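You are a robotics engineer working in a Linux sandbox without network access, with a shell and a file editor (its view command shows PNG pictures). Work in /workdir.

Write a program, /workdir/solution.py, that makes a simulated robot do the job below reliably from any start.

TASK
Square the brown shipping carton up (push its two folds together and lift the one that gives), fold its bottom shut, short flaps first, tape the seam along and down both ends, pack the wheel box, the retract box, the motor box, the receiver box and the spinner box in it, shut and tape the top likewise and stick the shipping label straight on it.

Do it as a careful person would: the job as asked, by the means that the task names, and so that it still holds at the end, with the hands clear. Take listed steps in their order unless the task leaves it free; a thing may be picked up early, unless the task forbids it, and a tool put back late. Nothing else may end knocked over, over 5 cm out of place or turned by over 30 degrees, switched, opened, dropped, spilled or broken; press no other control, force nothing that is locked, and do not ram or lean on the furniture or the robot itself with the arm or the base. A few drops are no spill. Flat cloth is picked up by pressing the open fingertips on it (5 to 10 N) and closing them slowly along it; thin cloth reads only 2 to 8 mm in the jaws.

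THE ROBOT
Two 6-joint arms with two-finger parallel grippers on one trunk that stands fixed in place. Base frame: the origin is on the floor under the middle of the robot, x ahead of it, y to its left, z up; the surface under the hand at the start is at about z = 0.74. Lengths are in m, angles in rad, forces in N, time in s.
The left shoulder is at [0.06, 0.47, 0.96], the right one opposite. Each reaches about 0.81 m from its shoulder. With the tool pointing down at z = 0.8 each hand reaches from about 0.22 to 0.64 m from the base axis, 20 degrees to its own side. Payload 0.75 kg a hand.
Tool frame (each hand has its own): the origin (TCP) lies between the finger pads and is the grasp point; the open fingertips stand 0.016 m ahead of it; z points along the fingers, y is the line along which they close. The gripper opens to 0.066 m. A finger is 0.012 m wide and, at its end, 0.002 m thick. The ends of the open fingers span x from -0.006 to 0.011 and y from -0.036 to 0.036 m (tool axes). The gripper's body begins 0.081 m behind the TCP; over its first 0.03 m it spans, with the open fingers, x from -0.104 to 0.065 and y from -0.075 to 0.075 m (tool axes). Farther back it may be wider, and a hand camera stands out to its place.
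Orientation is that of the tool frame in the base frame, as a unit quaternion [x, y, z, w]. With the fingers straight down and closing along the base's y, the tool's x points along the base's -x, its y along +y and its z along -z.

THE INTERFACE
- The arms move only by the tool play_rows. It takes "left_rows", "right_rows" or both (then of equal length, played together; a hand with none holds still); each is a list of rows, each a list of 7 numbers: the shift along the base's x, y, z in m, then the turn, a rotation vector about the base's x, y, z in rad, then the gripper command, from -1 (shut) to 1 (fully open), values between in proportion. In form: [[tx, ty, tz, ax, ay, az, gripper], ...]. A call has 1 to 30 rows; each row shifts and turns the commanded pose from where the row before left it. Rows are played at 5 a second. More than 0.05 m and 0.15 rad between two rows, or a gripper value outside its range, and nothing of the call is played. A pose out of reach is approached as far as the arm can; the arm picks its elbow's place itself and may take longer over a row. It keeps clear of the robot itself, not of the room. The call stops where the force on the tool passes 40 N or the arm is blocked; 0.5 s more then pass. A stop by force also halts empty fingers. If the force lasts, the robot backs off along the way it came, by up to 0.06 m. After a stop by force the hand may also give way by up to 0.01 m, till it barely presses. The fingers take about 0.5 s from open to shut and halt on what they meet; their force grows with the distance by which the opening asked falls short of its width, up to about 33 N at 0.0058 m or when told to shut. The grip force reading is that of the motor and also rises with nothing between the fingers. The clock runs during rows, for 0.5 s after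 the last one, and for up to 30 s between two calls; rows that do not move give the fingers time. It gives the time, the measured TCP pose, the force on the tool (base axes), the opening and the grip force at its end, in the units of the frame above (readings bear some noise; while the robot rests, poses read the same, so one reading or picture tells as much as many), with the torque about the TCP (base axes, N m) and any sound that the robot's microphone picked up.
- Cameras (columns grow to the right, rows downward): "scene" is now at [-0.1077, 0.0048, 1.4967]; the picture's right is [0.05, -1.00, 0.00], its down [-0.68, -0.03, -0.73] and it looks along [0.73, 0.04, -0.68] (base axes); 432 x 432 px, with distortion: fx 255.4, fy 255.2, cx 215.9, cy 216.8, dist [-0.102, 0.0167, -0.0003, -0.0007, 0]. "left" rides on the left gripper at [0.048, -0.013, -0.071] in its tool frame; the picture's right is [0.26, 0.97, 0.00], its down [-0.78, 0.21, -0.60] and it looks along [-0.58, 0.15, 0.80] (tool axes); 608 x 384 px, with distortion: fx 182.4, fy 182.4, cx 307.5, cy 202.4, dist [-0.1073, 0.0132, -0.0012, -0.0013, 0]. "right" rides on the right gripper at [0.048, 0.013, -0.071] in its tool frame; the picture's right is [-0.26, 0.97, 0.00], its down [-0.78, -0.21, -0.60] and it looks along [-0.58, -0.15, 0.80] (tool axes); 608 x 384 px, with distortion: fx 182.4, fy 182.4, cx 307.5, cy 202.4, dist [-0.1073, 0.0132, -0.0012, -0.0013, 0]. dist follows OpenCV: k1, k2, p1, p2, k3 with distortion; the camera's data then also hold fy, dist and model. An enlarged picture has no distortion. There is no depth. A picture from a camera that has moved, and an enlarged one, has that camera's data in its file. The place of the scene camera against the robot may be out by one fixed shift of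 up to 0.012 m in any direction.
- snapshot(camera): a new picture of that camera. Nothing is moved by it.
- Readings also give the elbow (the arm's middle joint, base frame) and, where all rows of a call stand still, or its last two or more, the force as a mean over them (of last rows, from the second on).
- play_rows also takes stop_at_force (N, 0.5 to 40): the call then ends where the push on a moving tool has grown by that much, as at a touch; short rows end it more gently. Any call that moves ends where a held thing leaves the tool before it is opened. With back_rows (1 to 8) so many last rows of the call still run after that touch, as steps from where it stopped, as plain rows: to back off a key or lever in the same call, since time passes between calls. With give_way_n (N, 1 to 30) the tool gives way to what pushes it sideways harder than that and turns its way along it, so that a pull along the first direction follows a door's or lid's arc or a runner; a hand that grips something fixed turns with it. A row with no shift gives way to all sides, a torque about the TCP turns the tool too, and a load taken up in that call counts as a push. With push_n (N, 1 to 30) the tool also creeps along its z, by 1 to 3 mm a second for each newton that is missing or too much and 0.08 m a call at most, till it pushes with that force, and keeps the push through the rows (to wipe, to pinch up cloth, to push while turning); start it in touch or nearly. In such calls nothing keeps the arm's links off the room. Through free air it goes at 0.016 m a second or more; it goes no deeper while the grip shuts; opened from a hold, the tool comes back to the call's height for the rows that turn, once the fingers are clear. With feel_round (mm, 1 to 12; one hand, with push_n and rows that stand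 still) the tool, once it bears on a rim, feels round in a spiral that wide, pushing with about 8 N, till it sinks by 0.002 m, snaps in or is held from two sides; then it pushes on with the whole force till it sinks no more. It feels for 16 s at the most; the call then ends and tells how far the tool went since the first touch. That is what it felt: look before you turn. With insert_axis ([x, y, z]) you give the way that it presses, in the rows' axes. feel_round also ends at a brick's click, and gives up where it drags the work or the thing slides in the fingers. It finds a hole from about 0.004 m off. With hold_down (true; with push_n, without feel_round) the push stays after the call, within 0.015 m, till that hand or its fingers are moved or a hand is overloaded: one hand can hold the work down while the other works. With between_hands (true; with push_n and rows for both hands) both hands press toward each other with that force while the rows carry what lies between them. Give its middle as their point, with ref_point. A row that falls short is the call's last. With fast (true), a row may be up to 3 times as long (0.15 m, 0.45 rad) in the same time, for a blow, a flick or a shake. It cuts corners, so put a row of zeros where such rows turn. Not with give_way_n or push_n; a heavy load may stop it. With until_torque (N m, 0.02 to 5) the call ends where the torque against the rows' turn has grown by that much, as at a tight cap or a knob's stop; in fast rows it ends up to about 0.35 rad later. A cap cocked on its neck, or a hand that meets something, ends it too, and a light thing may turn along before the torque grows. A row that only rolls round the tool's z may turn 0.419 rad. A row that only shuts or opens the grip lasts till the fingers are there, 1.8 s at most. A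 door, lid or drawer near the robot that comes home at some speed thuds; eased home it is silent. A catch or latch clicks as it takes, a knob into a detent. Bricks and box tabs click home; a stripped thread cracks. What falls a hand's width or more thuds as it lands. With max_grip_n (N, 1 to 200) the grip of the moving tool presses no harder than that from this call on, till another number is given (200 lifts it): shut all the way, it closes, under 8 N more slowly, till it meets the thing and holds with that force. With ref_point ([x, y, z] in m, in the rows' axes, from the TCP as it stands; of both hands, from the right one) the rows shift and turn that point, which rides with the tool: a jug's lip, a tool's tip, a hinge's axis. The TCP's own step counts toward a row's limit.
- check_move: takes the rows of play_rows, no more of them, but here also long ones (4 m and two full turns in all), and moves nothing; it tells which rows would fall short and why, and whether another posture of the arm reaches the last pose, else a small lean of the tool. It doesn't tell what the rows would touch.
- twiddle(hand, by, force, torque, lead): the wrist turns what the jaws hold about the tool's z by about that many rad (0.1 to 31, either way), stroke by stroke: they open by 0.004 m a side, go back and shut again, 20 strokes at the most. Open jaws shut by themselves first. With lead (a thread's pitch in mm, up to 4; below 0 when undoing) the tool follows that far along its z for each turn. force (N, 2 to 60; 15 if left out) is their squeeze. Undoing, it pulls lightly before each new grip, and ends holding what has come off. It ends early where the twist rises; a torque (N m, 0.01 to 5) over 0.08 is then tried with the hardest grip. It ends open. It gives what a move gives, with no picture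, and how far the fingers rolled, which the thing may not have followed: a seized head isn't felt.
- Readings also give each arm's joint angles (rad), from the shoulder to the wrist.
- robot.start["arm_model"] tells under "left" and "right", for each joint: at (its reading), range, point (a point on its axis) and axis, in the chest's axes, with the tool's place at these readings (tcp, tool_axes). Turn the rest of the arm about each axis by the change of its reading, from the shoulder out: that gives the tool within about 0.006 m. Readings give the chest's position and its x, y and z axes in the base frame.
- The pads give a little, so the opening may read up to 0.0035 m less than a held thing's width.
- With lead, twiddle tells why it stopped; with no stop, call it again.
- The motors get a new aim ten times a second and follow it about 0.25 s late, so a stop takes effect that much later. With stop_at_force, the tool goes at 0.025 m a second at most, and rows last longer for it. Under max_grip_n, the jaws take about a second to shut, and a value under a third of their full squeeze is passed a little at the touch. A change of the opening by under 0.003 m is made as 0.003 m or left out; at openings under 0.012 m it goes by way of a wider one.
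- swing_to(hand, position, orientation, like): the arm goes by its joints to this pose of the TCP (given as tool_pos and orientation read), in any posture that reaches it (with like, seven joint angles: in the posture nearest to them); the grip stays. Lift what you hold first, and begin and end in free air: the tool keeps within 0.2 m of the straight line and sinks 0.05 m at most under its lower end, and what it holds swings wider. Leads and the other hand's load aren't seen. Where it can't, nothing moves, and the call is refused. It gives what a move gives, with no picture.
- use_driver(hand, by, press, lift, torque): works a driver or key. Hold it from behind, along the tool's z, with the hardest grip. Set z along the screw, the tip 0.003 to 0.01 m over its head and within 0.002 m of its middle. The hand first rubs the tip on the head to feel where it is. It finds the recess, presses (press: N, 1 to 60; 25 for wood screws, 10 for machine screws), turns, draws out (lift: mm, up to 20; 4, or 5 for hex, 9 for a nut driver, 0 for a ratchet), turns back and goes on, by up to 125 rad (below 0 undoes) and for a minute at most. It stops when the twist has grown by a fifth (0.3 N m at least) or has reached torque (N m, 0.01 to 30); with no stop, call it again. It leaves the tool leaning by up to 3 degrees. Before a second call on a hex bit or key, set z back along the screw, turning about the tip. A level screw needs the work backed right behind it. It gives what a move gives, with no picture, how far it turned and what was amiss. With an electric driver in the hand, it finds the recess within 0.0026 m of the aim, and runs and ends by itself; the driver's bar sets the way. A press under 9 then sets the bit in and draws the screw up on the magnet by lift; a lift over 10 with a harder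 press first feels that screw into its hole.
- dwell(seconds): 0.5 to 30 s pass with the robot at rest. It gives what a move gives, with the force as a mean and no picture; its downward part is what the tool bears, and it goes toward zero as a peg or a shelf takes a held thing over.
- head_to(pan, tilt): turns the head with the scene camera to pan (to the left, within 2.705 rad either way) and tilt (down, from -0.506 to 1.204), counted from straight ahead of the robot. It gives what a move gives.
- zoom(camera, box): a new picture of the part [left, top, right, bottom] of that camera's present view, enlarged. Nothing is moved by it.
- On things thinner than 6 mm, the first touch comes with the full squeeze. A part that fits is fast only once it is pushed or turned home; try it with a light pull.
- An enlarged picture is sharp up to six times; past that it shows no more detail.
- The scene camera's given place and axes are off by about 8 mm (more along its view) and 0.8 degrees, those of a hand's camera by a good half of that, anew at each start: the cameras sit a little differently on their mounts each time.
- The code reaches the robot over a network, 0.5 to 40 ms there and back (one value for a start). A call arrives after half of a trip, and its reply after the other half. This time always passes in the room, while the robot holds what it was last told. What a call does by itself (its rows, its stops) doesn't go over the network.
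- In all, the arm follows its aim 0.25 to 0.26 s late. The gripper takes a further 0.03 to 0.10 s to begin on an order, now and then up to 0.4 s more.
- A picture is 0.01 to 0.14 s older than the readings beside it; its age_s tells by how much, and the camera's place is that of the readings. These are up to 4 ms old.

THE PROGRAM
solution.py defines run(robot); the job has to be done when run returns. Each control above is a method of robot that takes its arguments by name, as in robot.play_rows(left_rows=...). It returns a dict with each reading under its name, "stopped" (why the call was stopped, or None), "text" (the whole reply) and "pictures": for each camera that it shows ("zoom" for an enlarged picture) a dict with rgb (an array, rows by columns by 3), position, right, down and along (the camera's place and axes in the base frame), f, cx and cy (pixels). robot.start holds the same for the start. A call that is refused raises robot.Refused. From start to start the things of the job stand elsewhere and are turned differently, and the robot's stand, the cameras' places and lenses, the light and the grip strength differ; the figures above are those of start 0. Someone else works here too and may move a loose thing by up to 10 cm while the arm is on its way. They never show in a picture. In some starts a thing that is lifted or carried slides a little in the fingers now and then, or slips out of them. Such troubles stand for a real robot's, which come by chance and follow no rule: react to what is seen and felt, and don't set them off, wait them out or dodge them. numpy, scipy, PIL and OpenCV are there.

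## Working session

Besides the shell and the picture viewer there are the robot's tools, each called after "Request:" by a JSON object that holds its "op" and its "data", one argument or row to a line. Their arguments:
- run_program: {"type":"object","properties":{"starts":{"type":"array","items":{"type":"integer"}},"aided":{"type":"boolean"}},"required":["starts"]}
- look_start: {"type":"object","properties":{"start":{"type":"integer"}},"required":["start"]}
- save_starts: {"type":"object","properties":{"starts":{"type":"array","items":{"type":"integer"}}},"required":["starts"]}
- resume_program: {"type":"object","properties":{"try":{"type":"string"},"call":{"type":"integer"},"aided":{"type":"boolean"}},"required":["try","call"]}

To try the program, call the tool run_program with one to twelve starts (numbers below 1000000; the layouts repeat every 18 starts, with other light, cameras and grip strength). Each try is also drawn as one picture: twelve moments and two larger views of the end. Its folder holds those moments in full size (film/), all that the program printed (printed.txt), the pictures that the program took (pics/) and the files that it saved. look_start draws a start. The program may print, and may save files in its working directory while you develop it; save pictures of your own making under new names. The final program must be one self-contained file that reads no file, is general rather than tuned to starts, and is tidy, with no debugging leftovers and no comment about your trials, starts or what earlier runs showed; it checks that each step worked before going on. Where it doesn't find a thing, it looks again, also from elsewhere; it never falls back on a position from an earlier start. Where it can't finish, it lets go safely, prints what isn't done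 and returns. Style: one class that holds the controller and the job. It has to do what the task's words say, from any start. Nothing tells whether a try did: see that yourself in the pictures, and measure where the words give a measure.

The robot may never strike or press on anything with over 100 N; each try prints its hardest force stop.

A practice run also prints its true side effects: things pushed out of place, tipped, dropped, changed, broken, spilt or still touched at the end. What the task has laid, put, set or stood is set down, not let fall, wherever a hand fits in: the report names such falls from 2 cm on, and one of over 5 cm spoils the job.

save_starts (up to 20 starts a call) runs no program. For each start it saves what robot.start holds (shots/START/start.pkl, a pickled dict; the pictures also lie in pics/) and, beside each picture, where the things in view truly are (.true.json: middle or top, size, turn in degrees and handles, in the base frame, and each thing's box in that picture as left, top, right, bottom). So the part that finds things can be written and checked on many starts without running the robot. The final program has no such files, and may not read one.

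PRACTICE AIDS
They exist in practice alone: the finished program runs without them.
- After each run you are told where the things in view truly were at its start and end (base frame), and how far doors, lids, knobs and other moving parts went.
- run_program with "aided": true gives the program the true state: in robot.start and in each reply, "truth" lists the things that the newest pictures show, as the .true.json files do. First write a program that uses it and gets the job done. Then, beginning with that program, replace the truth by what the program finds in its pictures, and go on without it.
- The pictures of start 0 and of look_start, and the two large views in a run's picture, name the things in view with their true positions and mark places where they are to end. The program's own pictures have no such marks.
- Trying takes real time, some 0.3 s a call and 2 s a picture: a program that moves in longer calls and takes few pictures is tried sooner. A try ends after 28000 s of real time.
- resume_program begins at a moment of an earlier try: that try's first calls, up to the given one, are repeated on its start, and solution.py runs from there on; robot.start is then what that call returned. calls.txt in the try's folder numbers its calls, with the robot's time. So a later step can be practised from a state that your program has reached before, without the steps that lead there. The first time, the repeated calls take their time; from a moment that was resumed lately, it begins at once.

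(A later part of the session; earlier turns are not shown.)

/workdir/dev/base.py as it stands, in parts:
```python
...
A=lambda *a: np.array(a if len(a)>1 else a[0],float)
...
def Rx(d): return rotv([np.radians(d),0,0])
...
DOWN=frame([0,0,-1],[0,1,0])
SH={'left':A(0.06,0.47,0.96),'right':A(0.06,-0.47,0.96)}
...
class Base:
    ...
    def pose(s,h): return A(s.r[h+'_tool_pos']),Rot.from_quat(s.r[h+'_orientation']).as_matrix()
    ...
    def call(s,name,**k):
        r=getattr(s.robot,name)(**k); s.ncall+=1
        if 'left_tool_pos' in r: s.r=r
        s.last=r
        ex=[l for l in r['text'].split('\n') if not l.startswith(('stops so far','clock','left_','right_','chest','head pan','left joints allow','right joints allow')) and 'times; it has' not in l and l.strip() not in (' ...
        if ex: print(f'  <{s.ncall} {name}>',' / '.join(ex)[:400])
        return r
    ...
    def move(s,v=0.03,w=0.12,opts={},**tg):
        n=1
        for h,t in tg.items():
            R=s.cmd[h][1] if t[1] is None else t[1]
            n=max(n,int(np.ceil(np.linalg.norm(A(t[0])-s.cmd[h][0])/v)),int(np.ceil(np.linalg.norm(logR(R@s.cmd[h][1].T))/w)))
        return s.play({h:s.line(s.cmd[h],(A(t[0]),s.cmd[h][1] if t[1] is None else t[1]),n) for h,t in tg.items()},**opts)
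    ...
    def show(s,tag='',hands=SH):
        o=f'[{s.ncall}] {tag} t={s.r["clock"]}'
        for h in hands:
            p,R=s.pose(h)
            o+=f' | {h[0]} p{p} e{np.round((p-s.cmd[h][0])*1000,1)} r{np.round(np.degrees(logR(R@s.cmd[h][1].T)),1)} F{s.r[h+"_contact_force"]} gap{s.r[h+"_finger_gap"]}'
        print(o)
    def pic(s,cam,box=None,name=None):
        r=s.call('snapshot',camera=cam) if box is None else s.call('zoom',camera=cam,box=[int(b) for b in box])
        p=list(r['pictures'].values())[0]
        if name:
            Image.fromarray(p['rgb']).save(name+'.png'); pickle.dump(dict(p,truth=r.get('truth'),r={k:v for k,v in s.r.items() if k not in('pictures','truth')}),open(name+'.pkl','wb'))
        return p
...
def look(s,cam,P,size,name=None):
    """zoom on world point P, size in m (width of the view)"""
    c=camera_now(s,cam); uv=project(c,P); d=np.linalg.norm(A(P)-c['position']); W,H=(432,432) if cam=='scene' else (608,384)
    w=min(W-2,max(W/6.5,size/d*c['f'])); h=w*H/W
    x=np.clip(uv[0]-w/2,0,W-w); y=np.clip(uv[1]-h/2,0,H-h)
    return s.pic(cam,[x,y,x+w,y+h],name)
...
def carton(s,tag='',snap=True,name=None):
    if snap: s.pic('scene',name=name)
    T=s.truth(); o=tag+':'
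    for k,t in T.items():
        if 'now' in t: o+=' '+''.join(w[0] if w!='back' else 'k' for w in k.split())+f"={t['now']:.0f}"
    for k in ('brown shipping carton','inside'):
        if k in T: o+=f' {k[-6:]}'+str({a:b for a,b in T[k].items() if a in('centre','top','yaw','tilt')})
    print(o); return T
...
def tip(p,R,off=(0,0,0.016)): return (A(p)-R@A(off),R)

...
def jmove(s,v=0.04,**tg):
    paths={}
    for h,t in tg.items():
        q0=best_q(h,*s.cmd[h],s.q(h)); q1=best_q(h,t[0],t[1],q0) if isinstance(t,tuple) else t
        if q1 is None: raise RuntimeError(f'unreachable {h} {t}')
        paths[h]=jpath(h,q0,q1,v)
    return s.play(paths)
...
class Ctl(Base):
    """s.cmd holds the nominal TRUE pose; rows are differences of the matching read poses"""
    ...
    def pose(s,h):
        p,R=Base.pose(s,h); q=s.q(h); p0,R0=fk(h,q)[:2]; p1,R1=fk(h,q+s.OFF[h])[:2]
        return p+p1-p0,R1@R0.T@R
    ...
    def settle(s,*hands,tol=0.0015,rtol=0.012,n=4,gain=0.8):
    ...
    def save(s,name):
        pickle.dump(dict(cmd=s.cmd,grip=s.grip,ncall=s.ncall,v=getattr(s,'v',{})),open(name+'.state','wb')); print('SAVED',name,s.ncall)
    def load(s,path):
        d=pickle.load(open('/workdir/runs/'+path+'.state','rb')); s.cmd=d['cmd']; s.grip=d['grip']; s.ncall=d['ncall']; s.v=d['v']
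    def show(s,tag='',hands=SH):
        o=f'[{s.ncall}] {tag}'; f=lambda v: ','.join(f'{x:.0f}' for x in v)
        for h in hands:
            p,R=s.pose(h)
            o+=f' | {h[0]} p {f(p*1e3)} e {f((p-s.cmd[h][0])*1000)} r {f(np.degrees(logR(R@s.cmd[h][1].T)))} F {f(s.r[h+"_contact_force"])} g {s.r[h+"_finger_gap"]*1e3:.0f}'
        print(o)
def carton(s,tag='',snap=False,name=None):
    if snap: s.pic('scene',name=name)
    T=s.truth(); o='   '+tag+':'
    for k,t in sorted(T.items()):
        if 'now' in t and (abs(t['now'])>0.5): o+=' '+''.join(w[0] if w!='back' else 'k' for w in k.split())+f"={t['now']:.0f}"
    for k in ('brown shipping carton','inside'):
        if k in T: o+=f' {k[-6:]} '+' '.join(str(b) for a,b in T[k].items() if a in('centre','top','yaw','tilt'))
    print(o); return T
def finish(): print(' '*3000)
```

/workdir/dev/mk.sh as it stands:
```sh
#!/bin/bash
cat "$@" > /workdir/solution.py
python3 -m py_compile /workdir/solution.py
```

View /workdir/runs/011_start5/a1.png

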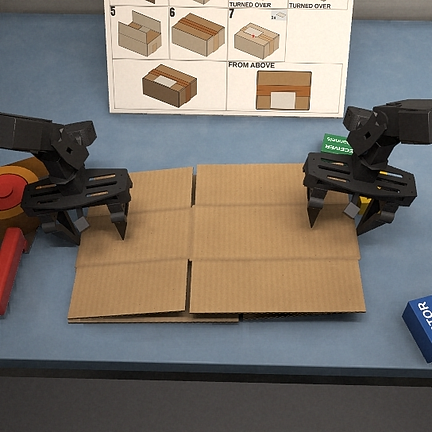

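```bash
cd /workdir; ls view runs/00[2-7]*/ | tr '\n' ' '; python3 -c "
import json
for t in json.load(open('shots/5/pics/000_scene.true.json'))['things']:
    if 'carton' not in t['name']: print(t)
" | cut -c1-330
```

```text
runs/002_start0/: calls.txt film film.png gunL_zoom.png gun_zoom.png pics printed.txt sheetA_zoom.png sheetB_zoom.png sheetC_zoom.png sheetR_zoom.png sheet_zoom.png solution.py  runs/003_start0/: calls.txt film film.png g0.pkl g0.png g1.pkl g1.png g2.pkl g2.png gunz.pkl gunz.png gunz2.pkl gunz2.png pics printed.txt s1.pkl s1.png s1z.pkl s1z.png s2z.pkl s2z.png solution.py  runs/004_start5/: calls.txt film film.png l0.pkl l0.png l1.pkl l1.png n0.pkl n0.png n0w.pkl n0w.png n1.pkl n1.png n1w.pkl n1w.png n2.pkl n2.png n3.pkl n3.png n4.pkl n4.png pics printed.txt solution.py  runs/005_start5/: a0.pkl a0.png a0l.pkl a0l.png a1.pkl a1.png a2.pkl a2.png b10.pkl b10.png b20.pkl b20.png b35.pkl b35.png b50.pkl b50.png b65.pkl b65.png b80.pkl b80.png calls.txt film film.png h0.pkl h0.png h1.pkl h1.png pics printed.txt solution.py  runs/006_start5/: a0.pkl a0.png a0l.pkl a0l.png a1.pkl a1.png a2.pkl a2.png calls.txt film film.png pics printed.txt solution.py  runs/007_start23/: calls.txt film film.png left0.pkl left0.png left1.pkl left1.png left10.pkl left10.png left11.pkl left11.png left12.pkl left12.png left13.pkl left13.png left14.pkl left14.png left15.pkl left15.png left2.pkl left2.png left3.pkl left3.png left4.pkl left4.png left5.pkl left5.png left6.pkl left6.png left7.pkl left7.png left8.pkl left8.png left9.pkl left9.png log.pkl pics printed.txt right0.pkl right0.png right1.pkl right1.png right10.pkl right10.png right11.pkl right11.png right12.pkl right12.png right13.pkl right13.png right14.pkl right14.png right15.pkl right15.png right2.pkl right2.png right3.pkl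 right3.png right4.pkl right4.png right5.pkl right5.png right6.pkl right6.png right7.pkl right7.png right8.pkl right8.png right9.pkl right9.png solution.py  runs/007_start5/: calls.txt film film.png left0.pkl left0.png left1.pkl left1.png left10.pkl left10.png left11.pkl left11.png left12.pkl left12.png left13.pkl left13.png left14.pkl left14.png left15.pkl left15.png left2.pkl left2.png left3.pkl left3.png left4.pkl left4.png left5.pkl left5.png left6.pkl left6.png left7.pkl left7.png left8.pkl left8.png left9.pkl left9.png log.pkl pics printed.txt right0.pkl right0.png right1.pkl right1.png right10.pkl right10.png right11.pkl right11.png right12.pkl right12.png right13.pkl right13.png right14.pkl right14.png right15.pkl right15.png right2.pkl right2.png right3.pkl right3.png right4.pkl right4.png right5.pkl right5.png right6.pkl right6.png right7.pkl right7.png right8.pkl right8.png right9.pkl right9.png solution.py  view: a.png starts0.png starts1.png {'name': 'wheel box', 'centre': [0.549, -0.226, 0.755], 'size': [0.085, 0.054, 0.03], 'yaw': 5.0, 'tilt': 0, 'foot_top_z': [0.74, 0.77], 'box': [264, 194, 283, 214]}
{'name': 'retract box', 'centre': [0.455, -0.412, 0.756], 'size': [0.08, 0.048, 0.032], 'yaw': -5.0, 'tilt': 0, 'foot_top_z': [0.74, 0.772], 'box': [315, 211, 333, 234]}
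{'name': 'motor box', 'centre': [0.296, -0.28, 0.76], 'size': [0.075, 0.054, 0.04], 'yaw': 18.0, 'tilt': 0, 'foot_top_z': [0.74, 0.78], 'box': [285, 244, 312, 272]}
{'name': 'receiver box', 'centre': [0.636, -0.187, 0.752], 'size': [0.066, 0.044, 0.024], 'yaw': 76.0, 'tilt': 0, 'foot_top_z': [0.74, 0.764], 'box': [253, 182, 271, 195]}
{'name': 'spinner box', 'centre': [0.356, -0.363, 0.761], 'size': [0.056, 0.054, 0.042], 'yaw': -173.0, 'tilt': 0, 'foot_top_z': [0.74, 0.782], 'box': [307, 233, 330, 253]}
{'name': 'shipping label', 'centre': [0.52, 0.465, 0.815], 'size': [0.076, 0.114, 0.0], 'yaw': -90.0, 'tilt': 0, 'foot_top_z': [0.814, 0.816], 'box': [85, 185, 112, 207]}
{'name': 'red tape gun', 'centre': [0.454, 0.33, 0.769], 'size': [0.307, 0.125, 0.058], 'yaw': 0.0, 'tilt': 0, 'foot_top_z': [0.74, 0.798], 'handles': [[0.36, 0.313, 0.769]], 'box': [115, 190, 152, 254]}
{'name': 'label feeder', 'centre': [0.546, 0.465, 0.777], 'size': [0.12, 0.118, 0.075], 'yaw': -90.0, 'tilt': 0, 'foot_top_z': [0.74, 0.815], 'box': [83, 180, 124, 212]}
```

```bash
cd /workdir/runs/003_start0; python3 /workdir/dev/mont.py 2 700 g0.png g1.png gunz.png gunz2.png; cat /workdir/dev/mont.py
```

```text
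import sys,glob
from PIL import Image, ImageDraw
import numpy as np
# usage: mont.py cols width files...
cols=int(sys.argv[1]); w=int(sys.argv[2]); fs=sys.argv[3:]
ims=[]
for f in fs:
    m=Image.open(f).convert('RGB'); a=np.asarray(m)/255.; m=Image.fromarray((a**0.7*255).astype('uint8'))
    m=m.resize((w,int(m.height*w/m.width)),Image.LANCZOS); ImageDraw.Draw(m).text((3,3),f.split('/')[-1][:-4],fill=(255,255,0)); ims.append(m)
rows=[ims[i:i+cols] for i in range(0,len(ims),cols)]
H=sum(max(m.height for m in r) for r in rows)
W=Image.new('RGB',(w*min(cols,len(ims)),H)); y=0
for r in rows:
    for i,m in enumerate(r): W.paste(m,(i*w,y))
    y+=max(m.height for m in r)
W.save('/workdir/view/a.png')
```

View /workdir/view/a.png

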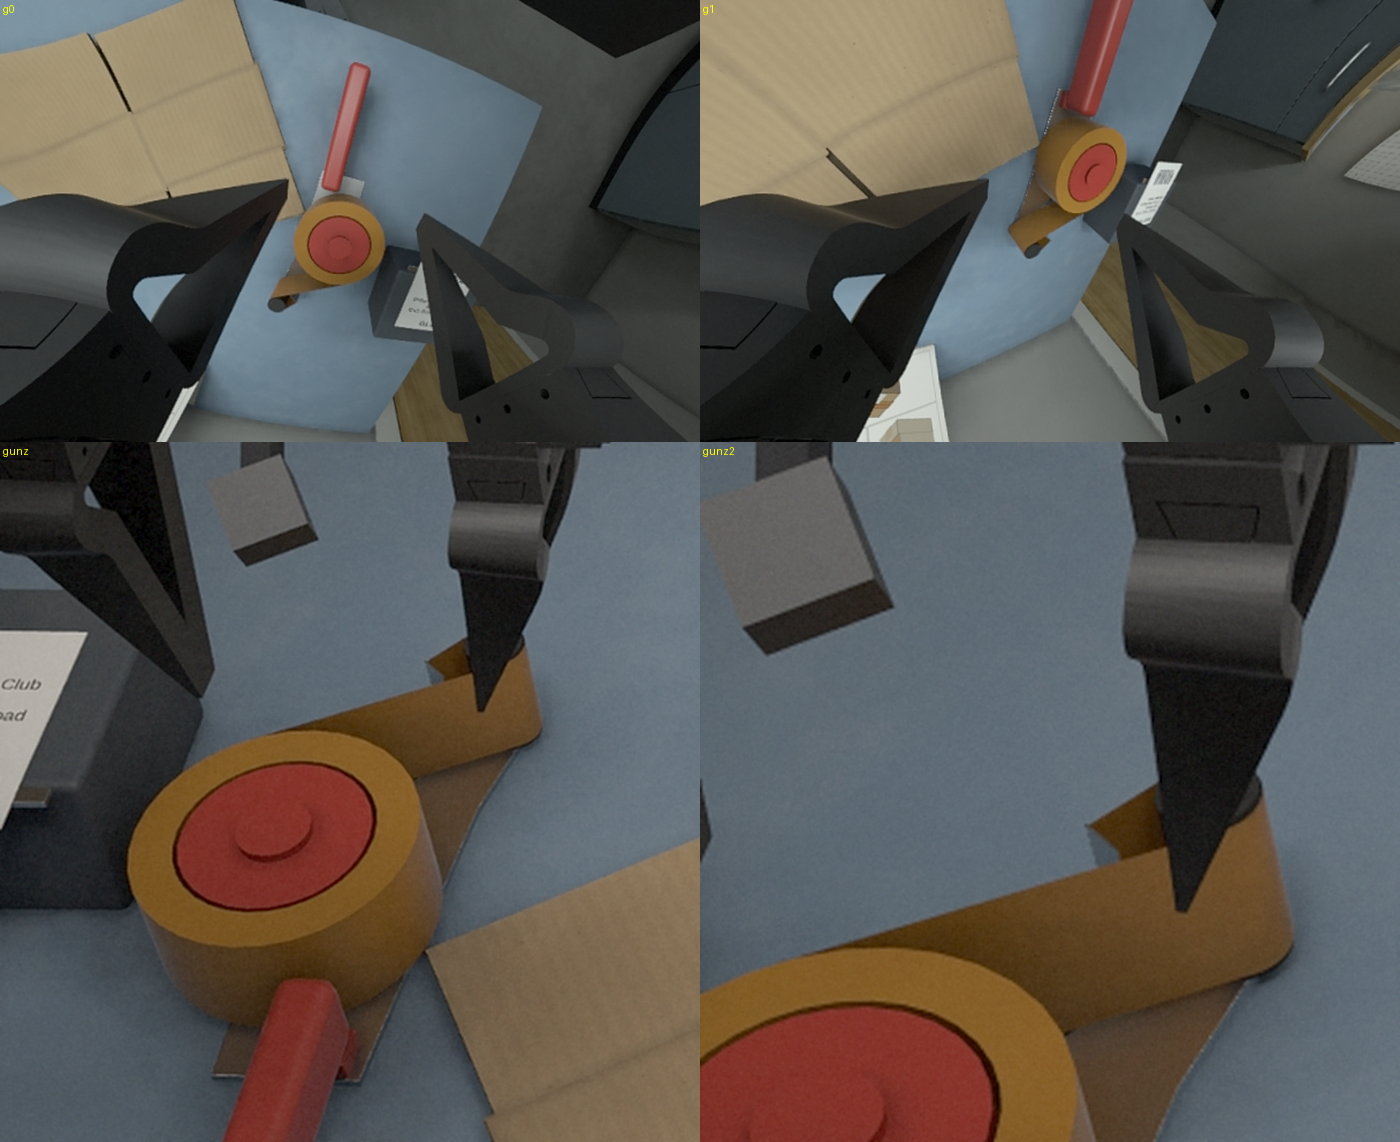

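```bash
cd /workdir/dev; cat >> base.py <<'E'
def variant(): return int(os.getcwd().split('start')[-1].split('_')[0].split('/')[0])//18
E
cat > last.sh <<'E'
#!/bin/bash
# usage: last.sh [cols width pics...]  prints all tries of the last call
n=$(ls /workdir/runs | tail -1 | cut -d_ -f1)
for d in $(ls -d /workdir/runs/${n}_* | sort -V); do echo "== $d"; grep -v '^ *$' $d/printed.txt | cut -c1-200; done
true
E
cat > e6.py <<'E'
def run(robot):
    s=Ctl(robot); V=variant()
    x=0.435; yl=0.225; yr=-0.185
    tr,lift=[(10,0.035),(0,0.035),(10,0.06)][V]
    RL=lambda t:Rx(-t)@DOWN; RR=lambda t:Rx(t)@DOWN
    L=lambda y,z,t=22,g=0.033,dx=0:tip((x+dx,y,z),RL(t),(0.0025,g,0.016)); R=lambda y,z,t=tr,dx=0:tip((x+dx,y-0.005,z),RR(t),(0.0025,0,0.016))
    s.grip['right']=-1
    jmove(s,left=L(0.24,0.86),right=R(-0.2,0.86))
    zl,zr=0.742,0.744
    s.move(left=L(yl+0.014,0.76),right=R(yr-0.014,0.765))
    s.move(v=0.008,left=L(yl+0.014,zl),right=R(yr-0.014,zr)); s.move(left=L(yl+0.004,zl),right=R(yr-0.004,zr)); s.settle(*SH,tol=0.0007,n=5); s.show(f'low {zl} {zr}')
    s.pic('scene')
    for d,up in ((0.015,0),(0.02,lift),(0.03,lift),(0.04,lift),(0.05,lift),(0.06,lift),(0.07,lift),(0.08,lift)):
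        s.move(v=0.01,left=L(yl-d,zl+0.12*d,dx=-0.45*d),right=R(yr+d,zr+0.1*d+up,dx=-0.45*d)); s.show(f'd{d} {up}'); T=carton(s)
        if 180-T.get('back wall',{'now':180})['now']>10 or s.r['stopped']: break
    look(s,'scene',A(x,0.02,0.8),0.6,'a1')
    s.move(v=0.01,right=R(yr+d,zr+0.1*d+0.075,dx=-0.45*d)); s.show('up'); carton(s)
    look(s,'scene',A(x,0.02,0.8),0.6,'a2')
    s.move(v=0.01,left=L(0.235,zl+0.005),right=R(-0.195,zr+0.06)); s.show('rel'); carton(s); s.save('popped')
    finish()
E
./mk.sh base.py e6.py
```

```text
(no output)
```

Request:
{"op": "run_program", "data": {
  "starts": [5,23,41],
  "aided": true
}}

```text
start 5: the program ran to its end; ended at 17 s after 20 calls; force stops 0; side effects: none; picture: runs/012_start5/film.png
truly, at the start (base frame, m): wheel box middle [0.549, -0.226, 0.755], turned 5.0 degrees; brown shipping carton inside top [0.39, 0.105, 0.828], turned -90.0 degrees; retract box middle [0.455, -0.412, 0.756], turned -5.0 degrees; motor box middle [0.296, -0.28, 0.76], turned 18.0 degrees; receiver box middle [0.636, -0.187, 0.752], turned 76.0 degrees; spinner box middle [0.356, -0.363, 0.761], turned -173.0 degrees; shipping label middle [0.52, 0.465, 0.815], turned -90.0 degrees; brown shipping carton left wall middle [0.435, 0.14, 0.749], turned to 2.0 degrees (shut 90.0, open 0.0); brown shipping carton left bottom flap middle [0.345, 0.14, 0.749], turned to 0.0 degrees (shut 90.0, open 0.0); brown shipping carton front bottom flap middle [0.341, 0.105, 0.742], turned to 0.0 degrees (shut 90.0, open 0.0); brown shipping carton left top flap middle [0.525, 0.14, 0.749], turned to 0.0 degrees (shut 90.0, open 0.0); red tape gun middle [0.454, 0.33, 0.769], turned 0.0 degrees; brown shipping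 carton back bottom flap middle [0.341, -0.065, 0.752], turned to 0.0 degrees (shut 90.0, open 0.0); brown shipping carton back wall middle [0.435, -0.065, 0.752], turned to 178.0 degrees (shut 90.0, open 0.0); brown shipping carton back top flap middle [0.529, -0.065, 0.752], turned to 0.0 degrees (shut 90.0, open 0.0); label feeder middle [0.546, 0.465, 0.777], turned -90.0 degrees
truly, at the end (base frame, m): brown shipping carton middle [0.432, 0.101, 0.742], turned -90.0 degrees; wheel box middle [0.549, -0.226, 0.755], turned 5.0 degrees; brown shipping carton inside top [0.388, 0.101, 0.829], turned -90.0 degrees; retract box middle [0.455, -0.412, 0.756], turned -5.0 degrees; motor box middle [0.296, -0.28, 0.76], turned 18.0 degrees; receiver box middle [0.636, -0.187, 0.752], turned 76.0 degrees; spinner box middle [0.356, -0.363, 0.761], turned -173.0 degrees; shipping label middle [0.52, 0.465, 0.815], turned -90.0 degrees; brown shipping carton left wall middle [0.433, 0.136, 0.749], turned to 2.0 degrees (shut 90.0, open 0.0); brown shipping carton left bottom flap middle [0.343, 0.136, 0.749], turned to 0.1 degrees (shut 90.0, open 0.0); brown shipping carton left top flap middle [0.523, 0.135, 0.749], turned to 0.1 degrees (shut 90.0, open 0.0); brown shipping carton right wall middle [0.432, -0.105, 0.745], turned to 2.0 degrees (shut 90.0, open 0.0); red tape gun middle [0.454, 0.33, 0.769], turned 0.0 degrees; brown shipping carton front bottom flap middle [0.339, 0.101, 0.742], turned to -0.0 degrees (shut 90.0, open 0.0); brown shipping carton front top flap middle [0.526, 0.1, 0.742], turned to 0.1 degrees (shut 90.0, open 0.0); brown shipping carton back wall middle [0.432, -0.069, 0.752], turned to 178.0 degrees (shut 90.0, open 0.0)
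truly, parts that move: brown shipping carton left wall turns from 90 (shut) to 0 (open) degrees: 2 at the start, 2 to 10.8 on the way, 2 at the end; brown shipping carton left bottom flap turns from 90 (shut) to 0 (open) degrees: 0 at the start, 0 to 0.1 on the way, 0.1 at the end; brown shipping carton front bottom flap turns from 90 (shut) to 0 (open) degrees: 0 at the start, 0 to 0 on the way, -0 at the end; brown shipping carton left top flap turns from 90 (shut) to 0 (open) degrees: 0 at the start, 0 to 0.1 on the way, 0.1 at the end; brown shipping carton back bottom flap turns from 90 (shut) to 0 (open) degrees: 0 at the start, 0 to 0 on the way, 0 at the end; brown shipping carton back wall turns from 90 (shut) to 0 (open) degrees: 178 at the start, 169.3 to 178 on the way, 178 at the end; brown shipping carton back top flap turns from 90 (shut) to 0 (open) degrees: 0 at the start, 0 to 0 on the way, 0 at the end; brown shipping carton right bottom flap turns from 90 (shut) to 0 (open) degrees: -0 at the start, -0 to -0 on the way, -0 at the end

start 23: the program ran to its end; ended at 17 s after 20 calls; force stops 0; side effects: none; picture: runs/012_start23/film.png
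truly, at the start (base frame, m): wheel box middle [0.549, -0.226, 0.755], turned 5.0 degrees; brown shipping carton inside top [0.39, 0.105, 0.828], turned -90.0 degrees; retract box middle [0.455, -0.412, 0.756], turned -5.0 degrees; motor box middle [0.296, -0.28, 0.76], turned 18.0 degrees; receiver box middle [0.636, -0.187, 0.752], turned 76.0 degrees; spinner box middle [0.356, -0.363, 0.761], turned -173.0 degrees; shipping label middle [0.52, 0.465, 0.815], turned -90.0 degrees; brown shipping carton left bottom flap middle [0.345, 0.14, 0.749], turned to 0.0 degrees (shut 90.0, open 0.0); brown shipping carton front bottom flap middle [0.341, 0.105, 0.742], turned to 0.0 degrees (shut 90.0, open 0.0); brown shipping carton back bottom flap middle [0.341, -0.065, 0.752], turned to 0.0 degrees (shut 90.0, open 0.0); brown shipping carton left wall middle [0.435, 0.14, 0.749], turned to 2.0 degrees (shut 90.0, open 0.0); brown shipping carton back wall middle [0.435, -0.065, 0.752], turned to 178.0 degrees (shut 90.0, open 0.0); brown shipping carton back top flap middle [0.529, -0.065, 0.752], turned to 0.0 degrees (shut 90.0, open 0.0); brown shipping carton left top flap middle [0.525, 0.14, 0.749], turned to 0.0 degrees (shut 90.0, open 0.0); red tape gun middle [0.454, 0.33, 0.769], turned 0.0 degrees; label feeder middle [0.546, 0.465, 0.777], turned -90.0 degrees
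truly, at the end (base frame, m): brown shipping carton middle [0.433, 0.097, 0.742], turned -90.0 degrees; wheel box middle [0.549, -0.226, 0.755], turned 5.0 degrees; brown shipping carton inside top [0.388, 0.097, 0.828], turned -90.0 degrees; retract box middle [0.455, -0.412, 0.756], turned -5.0 degrees; motor box middle [0.296, -0.28, 0.76], turned 18.0 degrees; receiver box middle [0.636, -0.187, 0.752], turned 76.0 degrees; spinner box middle [0.356, -0.363, 0.761], turned -173.0 degrees; shipping label middle [0.52, 0.465, 0.815], turned -90.0 degrees; brown shipping carton left wall middle [0.433, 0.132, 0.749], turned to 2.0 degrees (shut 90.0, open 0.0); brown shipping carton left top flap middle [0.523, 0.131, 0.749], turned to 0.1 degrees (shut 90.0, open 0.0); brown shipping carton left bottom flap middle [0.343, 0.133, 0.749], turned to 0.1 degrees (shut 90.0, open 0.0); red tape gun middle [0.454, 0.33, 0.769], turned 0.0 degrees; brown shipping carton back wall middle [0.432, -0.073, 0.752], turned to 178.0 degrees (shut 90.0, open 0.0); brown shipping carton front top flap middle [0.527, 0.096, 0.742], turned to 0.0 degrees (shut 90.0, open 0.0); brown shipping carton right bottom flap middle [0.342, -0.108, 0.745], turned to -0.0 degrees (shut 90.0, open 0.0); brown shipping carton front bottom flap middle [0.339, 0.097, 0.742], turned to 0.0 degrees (shut 90.0, open 0.0)
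truly, parts that move: brown shipping carton left bottom flap turns from 90 (shut) to 0 (open) degrees: 0 at the start, 0 to 0.1 on the way, 0.1 at the end; brown shipping carton front bottom flap turns from 90 (shut) to 0 (open) degrees: 0 at the start, 0 to 0 on the way, 0 at the end; brown shipping carton back bottom flap turns from 90 (shut) to 0 (open) degrees: 0 at the start, 0 to 0 on the way, 0 at the end; brown shipping carton left wall turns from 90 (shut) to 0 (open) degrees: 2 at the start, 2 to 13.4 on the way, 2 at the end; brown shipping carton back wall turns from 90 (shut) to 0 (open) degrees: 178 at the start, 166.6 to 178 on the way, 178 at the end; brown shipping carton back top flap turns from 90 (shut) to 0 (open) degrees: 0 at the start, 0 to 0 on the way, 0 at the end; brown shipping carton left top flap turns from 90 (shut) to 0 (open) degrees: 0 at the start, 0 to 0.1 on the way, 0.1 at the end; brown shipping carton right bottom flap turns from 90 (shut) to 0 (open) degrees: -0 at the start, -0 to -0 on the way, -0 at the end

start 41: the program ran to its end; ended at 17 s after 20 calls; force stops 0; side effects: none; picture: runs/012_start41/film.png
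truly, at the start (base frame, m): wheel box middle [0.549, -0.226, 0.755], turned 5.0 degrees; brown shipping carton inside top [0.39, 0.105, 0.828], turned -90.0 degrees; retract box middle [0.455, -0.412, 0.756], turned -5.0 degrees; motor box middle [0.296, -0.28, 0.76], turned 18.0 degrees; receiver box middle [0.636, -0.187, 0.752], turned 76.0 degrees; spinner box middle [0.356, -0.363, 0.761], turned -173.0 degrees; shipping label middle [0.52, 0.465, 0.815], turned -90.0 degrees; brown shipping carton left bottom flap middle [0.345, 0.14, 0.749], turned to 0.0 degrees (shut 90.0, open 0.0); brown shipping carton front bottom flap middle [0.341, 0.105, 0.742], turned to 0.0 degrees (shut 90.0, open 0.0); brown shipping carton left wall middle [0.435, 0.14, 0.749], turned to 2.0 degrees (shut 90.0, open 0.0); brown shipping carton back bottom flap middle [0.341, -0.065, 0.752], turned to 0.0 degrees (shut 90.0, open 0.0); brown shipping carton back wall middle [0.435, -0.065, 0.752], turned to 178.0 degrees (shut 90.0, open 0.0); brown shipping carton left top flap middle [0.525, 0.14, 0.749], turned to 0.0 degrees (shut 90.0, open 0.0); red tape gun middle [0.453, 0.331, 0.769], turned 0.0 degrees; brown shipping carton front top flap middle [0.529, 0.105, 0.742], turned to 0.0 degrees (shut 90.0, open 0.0); brown shipping carton back top flap middle [0.529, -0.065, 0.752], turned to 0.0 degrees (shut 90.0, open 0.0)
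truly, at the end (base frame, m): brown shipping carton middle [0.432, 0.101, 0.742], turned -90.0 degrees; wheel box middle [0.549, -0.226, 0.755], turned 5.0 degrees; brown shipping carton inside top [0.387, 0.101, 0.828], turned -90.0 degrees; retract box middle [0.455, -0.412, 0.756], turned -5.0 degrees; motor box middle [0.296, -0.28, 0.76], turned 18.0 degrees; receiver box middle [0.636, -0.187, 0.752], turned 76.0 degrees; spinner box middle [0.356, -0.363, 0.761], turned -173.0 degrees; shipping label middle [0.52, 0.465, 0.815], turned -90.0 degrees; brown shipping carton left wall middle [0.432, 0.136, 0.749], turned to 2.0 degrees (shut 90.0, open 0.0); brown shipping carton left top flap middle [0.522, 0.136, 0.749], turned to 0.1 degrees (shut 90.0, open 0.0); brown shipping carton left bottom flap middle [0.342, 0.136, 0.749], turned to 0.1 degrees (shut 90.0, open 0.0); brown shipping carton right wall middle [0.431, -0.104, 0.745], turned to 2.0 degrees (shut 90.0, open 0.0); red tape gun middle [0.453, 0.331, 0.769], turned 0.0 degrees; brown shipping carton front top flap middle [0.526, 0.101, 0.742], turned to 0.0 degrees (shut 90.0, open 0.0); brown shipping carton front bottom flap middle [0.338, 0.101, 0.742], turned to 0.0 degrees (shut 90.0, open 0.0); brown shipping carton back wall middle [0.431, -0.069, 0.752], turned to 178.0 degrees (shut 90.0, open 0.0)
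truly, parts that move: brown shipping carton left bottom flap turns from 90 (shut) to 0 (open) degrees: 0 at the start, 0 to 0.1 on the way, 0.1 at the end; brown shipping carton front bottom flap turns from 90 (shut) to 0 (open) degrees: 0 at the start, 0 to 0 on the way, 0 at the end; brown shipping carton left wall turns from 90 (shut) to 0 (open) degrees: 2 at the start, 2 to 12 on the way, 2 at the end; brown shipping carton back bottom flap turns from 90 (shut) to 0 (open) degrees: 0 at the start, 0 to 0 on the way, 0 at the end; brown shipping carton back wall turns from 90 (shut) to 0 (open) degrees: 178 at the start, 168 to 178 on the way, 178 at the end; brown shipping carton left top flap turns from 90 (shut) to 0 (open) degrees: 0 at the start, 0 to 0.1 on the way, 0.1 at the end; brown shipping carton front top flap turns from 90 (shut) to 0 (open) degrees: 0 at the start, 0 to 0 on the way, 0 at the end; brown shipping carton back top flap turns from 90 (shut) to 0 (open) degrees: 0 at the start, 0 to 0 on the way, 0 at the end
```

```bash
cd /workdir; dev/last.sh
```

```text
== /workdir/runs/012_start5
[9] low 0.742 0.744 | l p 438,204,769 e 1,-1,-1 r 0,-0,-0 F 0,-0,0 g 66 | r p 438,-197,760 e 1,0,-0 r 0,-0,-0 F -1,-1,1 g 0
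[11] d0.015 0 | l p 436,198,768 e 5,13,-3 r 0,0,1 F -5,9,4 g 66 | r p 437,-191,759 e 6,-13,-2 r -0,0,-1 F -6,-10,5 g 0
   : kw=178 lw=2 inside [0.391, 0.104, 0.829] -90.0
[12] d0.02 0.035 | l p 435,196,769 e 7,16,-3 r 0,0,1 F -5,9,2 g 66 | r p 433,-191,779 e 5,-19,-18 r -2,2,-1 F 1,-7,-5 g 0
   : kw=178 lw=2 inside [0.39, 0.106, 0.835] -90.0
[13] d0.03 0.035 | l p 435,196,768 e 11,26,-5 r 1,0,2 F -4,14,2 g 66 | r p 435,-191,780 e 11,-28,-17 r -2,1,-2 F 1,-11,-5 g 0
   : kw=178 lw=2 inside [0.39, 0.107, 0.835] -90.0
[14] d0.04 0.035 | l p 435,196,768 e 16,36,-6 r 1,0,3 F -6,18,2 g 66 | r p 438,-191,783 e 18,-38,-16 r -2,1,-2 F -2,-16,-2 g 0
   : kw=178 lw=2 inside [0.391, 0.107, 0.836] -90.0
[15] d0.05 0.035 | l p 436,195,767 e 21,44,-8 r 2,0,3 F -7,23,5 g 66 | r p 439,-190,784 e 24,-47,-16 r -3,1,-3 F -2,-20,-2 g 0
   : kw=170 lw=10 inside [0.391, 0.102, 0.828] -89.0
[18] up | l p 436,193,767 e 21,43,-8 r 2,0,3 F -6,22,4 g 66 | r p 438,-187,819 e 23,-44,-21 r -3,1,-3 F 1,-17,-5 g 0
   : kw=169 lw=11 carton [0.436, 0.1, 0.752] -90.0 5 inside [0.391, 0.107, 0.838] -90.0
[20] rel | l p 432,202,767 e -5,-8,-7 r -0,0,-1 F 5,-4,-4 g 66 | r p 436,-202,810 e -1,1,-9 r -1,1,0 F 7,5,-4 g 0
   : kw=178 lw=2 carton [0.432, 0.101, 0.742] -90.0 0 inside [0.388, 0.101, 0.829] -90.0
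SAVED popped 20
== /workdir/runs/012_start23
[9] low 0.742 0.744 | l p 437,203,769 e -0,-1,-0 r -0,0,-0 F 2,-1,1 g 66 | r p 438,-194,760 e 0,-0,-0 r -0,0,-0 F -5,-4,2 g 0
[11] d0.015 0 | l p 435,198,769 e 4,13,-2 r 0,0,1 F -4,8,2 g 66 | r p 438,-190,759 e 8,-15,-2 r -1,0,-1 F -6,-10,3 g 0
   : kw=178 lw=2 inside [0.391, 0.103, 0.829] -90.0
[12] d0.02 0.035 | l p 435,196,769 e 7,15,-2 r 0,0,1 F -4,10,3 g 66 | r p 434,-190,779 e 5,-20,-18 r -2,2,-1 F 1,-5,-6 g 0
   : kw=178 lw=2 inside [0.389, 0.107, 0.834] -91.0
[13] d0.03 0.035 | l p 436,195,769 e 12,25,-4 r 1,1,2 F -5,14,4 g 66 | r p 435,-190,783 e 11,-30,-15 r -2,2,-1 F -0,-10,-5 g 0
   : kw=178 lw=2 inside [0.39, 0.107, 0.835] -90.0
[14] d0.04 0.035 | l p 436,195,769 e 16,35,-5 r 1,0,3 F -6,18,1 g 66 | r p 437,-190,786 e 18,-40,-13 r -3,2,-2 F -2,-16,-2 g 0
   : kw=176 lw=4 inside [0.391, 0.106, 0.834] -90.0
[15] d0.05 0.035 | l p 437,194,769 e 22,43,-6 r 1,1,3 F -7,22,3 g 66 | r p 441,-189,790 e 26,-49,-10 r -3,1,-3 F -5,-22,1 g 0
   : kw=168 lw=12 inside [0.392, 0.1, 0.828] -90.0
[18] up | l p 435,190,769 e 20,40,-6 r 1,0,3 F -6,20,3 g 66 | r p 439,-188,819 e 24,-48,-21 r -4,2,-3 F 1,-16,-5 g 0
   : kw=167 lw=13 carton [0.435, 0.097, 0.749] -90.0 4 inside [0.391, 0.102, 0.836] -90.0
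[20] rel | l p 436,209,768 e -1,-1,-6 r -0,1,0 F 6,-4,-4 g 66 | r p 437,-202,810 e -1,-2,-10 r -1,1,0 F 9,6,-2 g 0
   : kw=178 lw=2 carton [0.433, 0.097, 0.742] -90.0 0 inside [0.388, 0.097, 0.828] -90.0
SAVED popped 20
== /workdir/runs/012_start41
[9] low 0.742 0.744 | l p 438,203,769 e 0,-2,0 r -0,-0,-0 F 3,-1,0 g 66 | r p 438,-197,760 e 1,0,0 r 0,-0,-0 F -5,-4,3 g 0
[11] d0.015 0 | l p 436,198,768 e 5,13,-3 r 0,0,1 F -4,8,2 g 66 | r p 437,-191,760 e 6,-13,-1 r -0,-0,-1 F -7,-9,4 g 0
   : kw=178 lw=2 inside [0.39, 0.104, 0.829] -90.0
[12] d0.02 0.06 | l p 434,195,768 e 5,15,-3 r 1,0,1 F -5,8,1 g 66 | r p 434,-189,807 e 5,-16,-15 r -1,1,-1 F 1,-4,-5 g 0
   : kw=178 lw=2 inside [0.388, 0.112, 0.842] -90.0
[13] d0.03 0.06 | l p 434,195,768 e 10,25,-5 r 1,0,2 F -4,13,2 g 66 | r p 435,-189,808 e 11,-26,-15 r -2,1,-2 F 0,-10,-4 g 0
   : kw=178 lw=2 inside [0.388, 0.112, 0.842] -90.0
[14] d0.04 0.06 | l p 434,195,767 e 15,34,-7 r 1,1,3 F -5,17,3 g 66 | r p 438,-188,810 e 18,-36,-14 r -2,1,-2 F -1,-15,-2 g 0
   : kw=178 lw=2 inside [0.388, 0.112, 0.842] -89.0
[15] d0.05 0.06 | l p 435,194,767 e 20,43,-8 r 2,1,3 F -8,23,4 g 66 | r p 440,-187,813 e 25,-44,-11 r -3,0,-3 F -2,-20,-1 g 0
   : kw=168 lw=12 inside [0.39, 0.105, 0.835] -89.0
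[18] up | l p 435,193,767 e 20,43,-8 r 2,0,3 F -6,21,3 g 66 | r p 438,-186,821 e 23,-44,-18 r -3,1,-3 F 3,-16,-3 g 0
   : kw=170 lw=10 carton [0.434, 0.101, 0.753] -89.0 5 inside [0.389, 0.108, 0.839] -89.0
[20] rel | l p 434,206,767 e -4,-4,-8 r 0,1,-0 F 6,-3,-5 g 66 | r p 438,-202,811 e 0,1,-9 r -1,0,-0 F 7,4,-3 g 0
   : kw=178 lw=2 carton [0.432, 0.101, 0.742] -90.0 0 inside [0.387, 0.101, 0.828] -90.0
SAVED popped 20
```

```bash
cd /workdir/dev; cat > e7.py <<'E'
def run(robot):
    s=Ctl(robot); V=variant()
    x=0.435; yl=0.225; yr=-0.185
    end=[60,105][V]
    RL=lambda t:Rx(-t)@DOWN; RR=lambda t:Rx(t)@DOWN
    L=lambda y,z,t=22,dx=0:tip((x+dx,y+0.003,z),RL(t),(0.0025,0,0.016)); R=lambda y,z,t=0,dx=0:tip((x+dx,y-0.005,z),RR(t),(0.0025,0,0.016))
    s.grip['right']=s.grip['left']=-1
    jmove(s,left=L(0.24,0.86),right=R(-0.2,0.86))
    zl,zr=0.742,0.744
    s.move(left=L(yl+0.012,0.76),right=R(yr-0.012,0.765))
    s.move(v=0.008,left=L(yl+0.012,zl),right=R(yr-0.012,zr)); s.move(left=L(yl+0.004,zl),right=R(yr-0.004,zr)); s.settle(*SH,tol=0.0007,n=5); s.show(f'low {zl} {zr}')
    s.pic('scene')
    for d,up in ((0.015,0),(0.02,0.04),(0.04,0.04),(0.055,0.04)):
        s.move(v=0.01,left=L(yl-d,zl+0.12*d,dx=-0.45*d),right=R(yr+d,zr+0.1*d+up,dx=-0.45*d)); s.show(f'd{d} {up}'); T=carton(s)
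    for ph in (20,30,40,50,60,75,90,105):
        if ph>end: break
        d=np.interp(ph,[12,25,40,60,90],[0.055,0.045,0.03,0.02,0.016]); sh=np.interp(ph,[20,90],[0,0.105]); t=np.interp(ph,[60,105],[22,50]); a=np.radians(ph)
        s.move(v=0.01,left=L(yl-d-sh,zl+0.12*d+0.002,t,dx=-0.45*d),right=R(yl-sh-0.24-0.17*np.cos(a)+d,zr+0.1*d+0.012+0.17*np.sin(a),dx=-0.45*d)); s.show(f'ph{ph}'); T=carton(s)
    look(s,'scene',A(x,0.02,0.8),0.6,'a1')
    p=s.pose('right')[0]; q=s.pose('left')[0]
    s.move(v=0.01,left=(q+A(0,0.01,0.005),None),right=(p+A(0,-0.02,0.0),None)); s.move(v=0.01,right=(p+A(0,-0.1,0.02),None)); s.show('rel'); carton(s)
    s.call('dwell',seconds=5); carton(s,snap=True); s.save('popped')
    look(s,'scene',A(x,0.02,0.8),0.6,'a2')
    finish()
E
./mk.sh base.py e7.py
```

```text
(no output)
```

Request:
{"op": "run_program", "data": {
  "starts": [5,23],
  "aided": true
}}

```text
start 5: the program ran to its end; ended at 26 s after 24 calls; force stops 0; side effects: none; picture: runs/013_start5/film.png
truly, at the start (base frame, m): wheel box middle [0.549, -0.226, 0.755], turned 5.0 degrees; brown shipping carton inside top [0.39, 0.105, 0.828], turned -90.0 degrees; retract box middle [0.455, -0.412, 0.756], turned -5.0 degrees; motor box middle [0.296, -0.28, 0.76], turned 18.0 degrees; receiver box middle [0.636, -0.187, 0.752], turned 76.0 degrees; spinner box middle [0.356, -0.363, 0.761], turned -173.0 degrees; shipping label middle [0.52, 0.465, 0.815], turned -90.0 degrees; brown shipping carton left wall middle [0.435, 0.14, 0.749], turned to 2.0 degrees (shut 90.0, open 0.0); brown shipping carton left bottom flap middle [0.345, 0.14, 0.749], turned to 0.0 degrees (shut 90.0, open 0.0); brown shipping carton front bottom flap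 middle [0.341, 0.105, 0.742], turned to 0.0 degrees (shut 90.0, open 0.0); brown shipping carton left top flap middle [0.525, 0.14, 0.749], turned to 0.0 degrees (shut 90.0, open 0.0); red tape gun middle [0.454, 0.33, 0.769], turned 0.0 degrees; brown shipping carton back bottom flap middle [0.341, -0.065, 0.752], turned to 0.0 degrees (shut 90.0, open 0.0); brown shipping carton back wall middle [0.435, -0.065, 0.752], turned to 178.0 degrees (shut 90.0, open 0.0); brown shipping carton back top flap middle [0.529, -0.065, 0.752], turned to 0.0 degrees (shut 90.0, open 0.0); label feeder middle [0.546, 0.465, 0.777], turned -90.0 degrees
truly, at the end (base frame, m): brown shipping carton middle [0.438, 0.048, 0.742], turned -89.0 degrees; wheel box middle [0.549, -0.226, 0.755], turned 5.0 degrees; brown shipping carton inside top [0.394, 0.047, 0.828], turned -89.0 degrees; retract box middle [0.455, -0.412, 0.756], turned -5.0 degrees; motor box middle [0.296, -0.28, 0.76], turned 18.0 degrees; receiver box middle [0.636, -0.187, 0.752], turned 76.0 degrees; spinner box middle [0.356, -0.363, 0.761], turned -173.0 degrees; shipping label middle [0.52, 0.465, 0.815], turned -90.0 degrees; brown shipping carton left wall middle [0.438, 0.086, 0.765], turned to 13.3 degrees (shut 90.0, open 0.0); brown shipping carton left bottom flap middle [0.348, 0.084, 0.765], turned to 0.0 degrees (shut 90.0, open 0.0); brown shipping carton left top flap middle [0.528, 0.087, 0.765], turned to 0.0 degrees (shut 90.0, open 0.0); brown shipping carton front bottom flap middle [0.344, 0.047, 0.742], turned to 0.0 degrees (shut 90.0, open 0.0); brown shipping carton front top flap middle [0.532, 0.049, 0.742], turned to 0.1 degrees (shut 90.0, open 0.0); red tape gun middle [0.454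, 0.33, 0.769], turned 0.0 degrees; brown shipping carton back wall middle [0.44, -0.118, 0.785], turned to 166.7 degrees (shut 90.0, open 0.0); brown shipping carton right bottom flap middle [0.351, -0.156, 0.761], turned to -0.0 degrees (shut 90.0, open 0.0)
truly, parts that move: brown shipping carton left wall turns from 90 (shut) to 0 (open) degrees: 2 at the start, 2 to 66.9 on the way, 13.3 at the end; brown shipping carton left bottom flap turns from 90 (shut) to 0 (open) degrees: 0 at the start, 0 to 0 on the way, 0 at the end; brown shipping carton front bottom flap turns from 90 (shut) to 0 (open) degrees: 0 at the start, 0 to 0 on the way, 0 at the end; brown shipping carton left top flap turns from 90 (shut) to 0 (open) degrees: 0 at the start, 0 to 0 on the way, 0 at the end; brown shipping carton back bottom flap turns from 90 (shut) to 0 (open) degrees: 0 at the start, 0 to 0 on the way, 0 at the end; brown shipping carton back wall turns from 90 (shut) to 0 (open) degrees: 178 at the start, 113.1 to 178 on the way, 166.7 at the end; brown shipping carton back top flap turns from 90 (shut) to 0 (open) degrees: 0 at the start, 0 to 0 on the way, 0 at the end; brown shipping carton right bottom flap turns from 90 (shut) to 0 (open) degrees: -0 at the start, -0 to -0 on the way, -0 at the end

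start 23: the program ran to its end; ended at 31 s after 29 calls; force stops 0; side effects: none; picture: runs/013_start23/film.png
truly, at the start (base frame, m): wheel box middle [0.549, -0.226, 0.755], turned 5.0 degrees; brown shipping carton inside top [0.39, 0.105, 0.828], turned -90.0 degrees; retract box middle [0.455, -0.412, 0.756], turned -5.0 degrees; motor box middle [0.296, -0.28, 0.76], turned 18.0 degrees; receiver box middle [0.636, -0.187, 0.752], turned 76.0 degrees; spinner box middle [0.356, -0.363, 0.761], turned -173.0 degrees; shipping label middle [0.52, 0.465, 0.815], turned -90.0 degrees; brown shipping carton left bottom flap middle [0.345, 0.14, 0.749], turned to 0.0 degrees (shut 90.0, open 0.0); brown shipping carton front bottom flap middle [0.341, 0.105, 0.742], turned to 0.0 degrees (shut 90.0, open 0.0); brown shipping carton back bottom flap middle [0.341, -0.065, 0.752], turned to 0.0 degrees (shut 90.0, open 0.0); brown shipping carton left wall middle [0.435, 0.14, 0.749], turned to 2.0 degrees (shut 90.0, open 0.0); brown shipping carton back wall middle [0.435, -0.065, 0.752], turned to 178.0 degrees (shut 90.0, open 0.0); brown shipping carton back top flap middle [0.529, -0.065, 0.752], turned to 0.0 degrees (shut 90.0, open 0.0); brown shipping carton left top flap middle [0.525, 0.14, 0.749], turned to 0.0 degrees (shut 90.0, open 0.0); red tape gun middle [0.454, 0.33, 0.769], turned 0.0 degrees; label feeder middle [0.546, 0.465, 0.777], turned -90.0 degrees
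truly, at the end (base frame, m): brown shipping carton middle [0.441, -0.031, 0.742], turned -90.0 degrees; wheel box middle [0.549, -0.226, 0.755], turned 5.0 degrees; brown shipping carton inside top [0.397, -0.031, 0.828], turned -90.0 degrees; retract box middle [0.455, -0.412, 0.756], turned -5.0 degrees; motor box middle [0.296, -0.28, 0.76], turned 18.0 degrees; spinner box middle [0.356, -0.363, 0.761], turned -173.0 degrees; shipping label middle [0.52, 0.465, 0.815], turned -90.0 degrees; brown shipping carton back wall middle [0.443, -0.163, 0.853], turned to 141.0 degrees (shut 90.0, open 0.0); brown shipping carton left wall middle [0.441, 0.025, 0.799], turned to 39.0 degrees (shut 90.0, open 0.0); brown shipping carton back bottom flap middle [0.349, -0.163, 0.852], turned to 0.1 degrees (shut 90.0, open 0.0); brown shipping carton left bottom flap middle [0.351, 0.024, 0.799], turned to -0.0 degrees (shut 90.0, open 0.0); brown shipping carton back top flap middle [0.536, -0.162, 0.853], turned to 0.0 degrees (shut 90.0, open 0.0); brown shipping carton left top flap middle [0.531, 0.025, 0.799], turned to -0.0 degrees (shut 90.0, open 0.0); brown shipping carton front bottom flap middle [0.348, -0.031, 0.742], turned to 0.1 degrees (shut 90.0, open 0.0); brown shipping carton right bottom flap middle [0.353, -0.218, 0.796], turned to 0.0 degrees (shut 90.0, open 0.0); red tape gun middle [0.454, 0.33, 0.769], turned 0.0 degrees
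truly, parts that move: brown shipping carton left bottom flap turns from 90 (shut) to 0 (open) degrees: 0 at the start, 0 to 0 on the way, -0 at the end; brown shipping carton front bottom flap turns from 90 (shut) to 0 (open) degrees: 0 at the start, 0 to 0.1 on the way, 0.1 at the end; brown shipping carton back bottom flap turns from 90 (shut) to 0 (open) degrees: 0 at the start, 0 to 0.1 on the way, 0.1 at the end; brown shipping carton left wall turns from 90 (shut) to 0 (open) degrees: 2 at the start, 2 to 97.2 on the way, 39 at the end; brown shipping carton back wall turns from 90 (shut) to 0 (open) degrees: 178 at the start, 82.8 to 178 on the way, 141 at the end; brown shipping carton back top flap turns from 90 (shut) to 0 (open) degrees: 0 at the start, 0 to 0 on the way, 0 at the end; brown shipping carton left top flap turns from 90 (shut) to 0 (open) degrees: 0 at the start, 0 to 0 on the way, -0 at the end; brown shipping carton right bottom flap turns from 90 (shut) to 0 (open) degrees: 0 at the start, 0 to 0 on the way, 0 at the end
```

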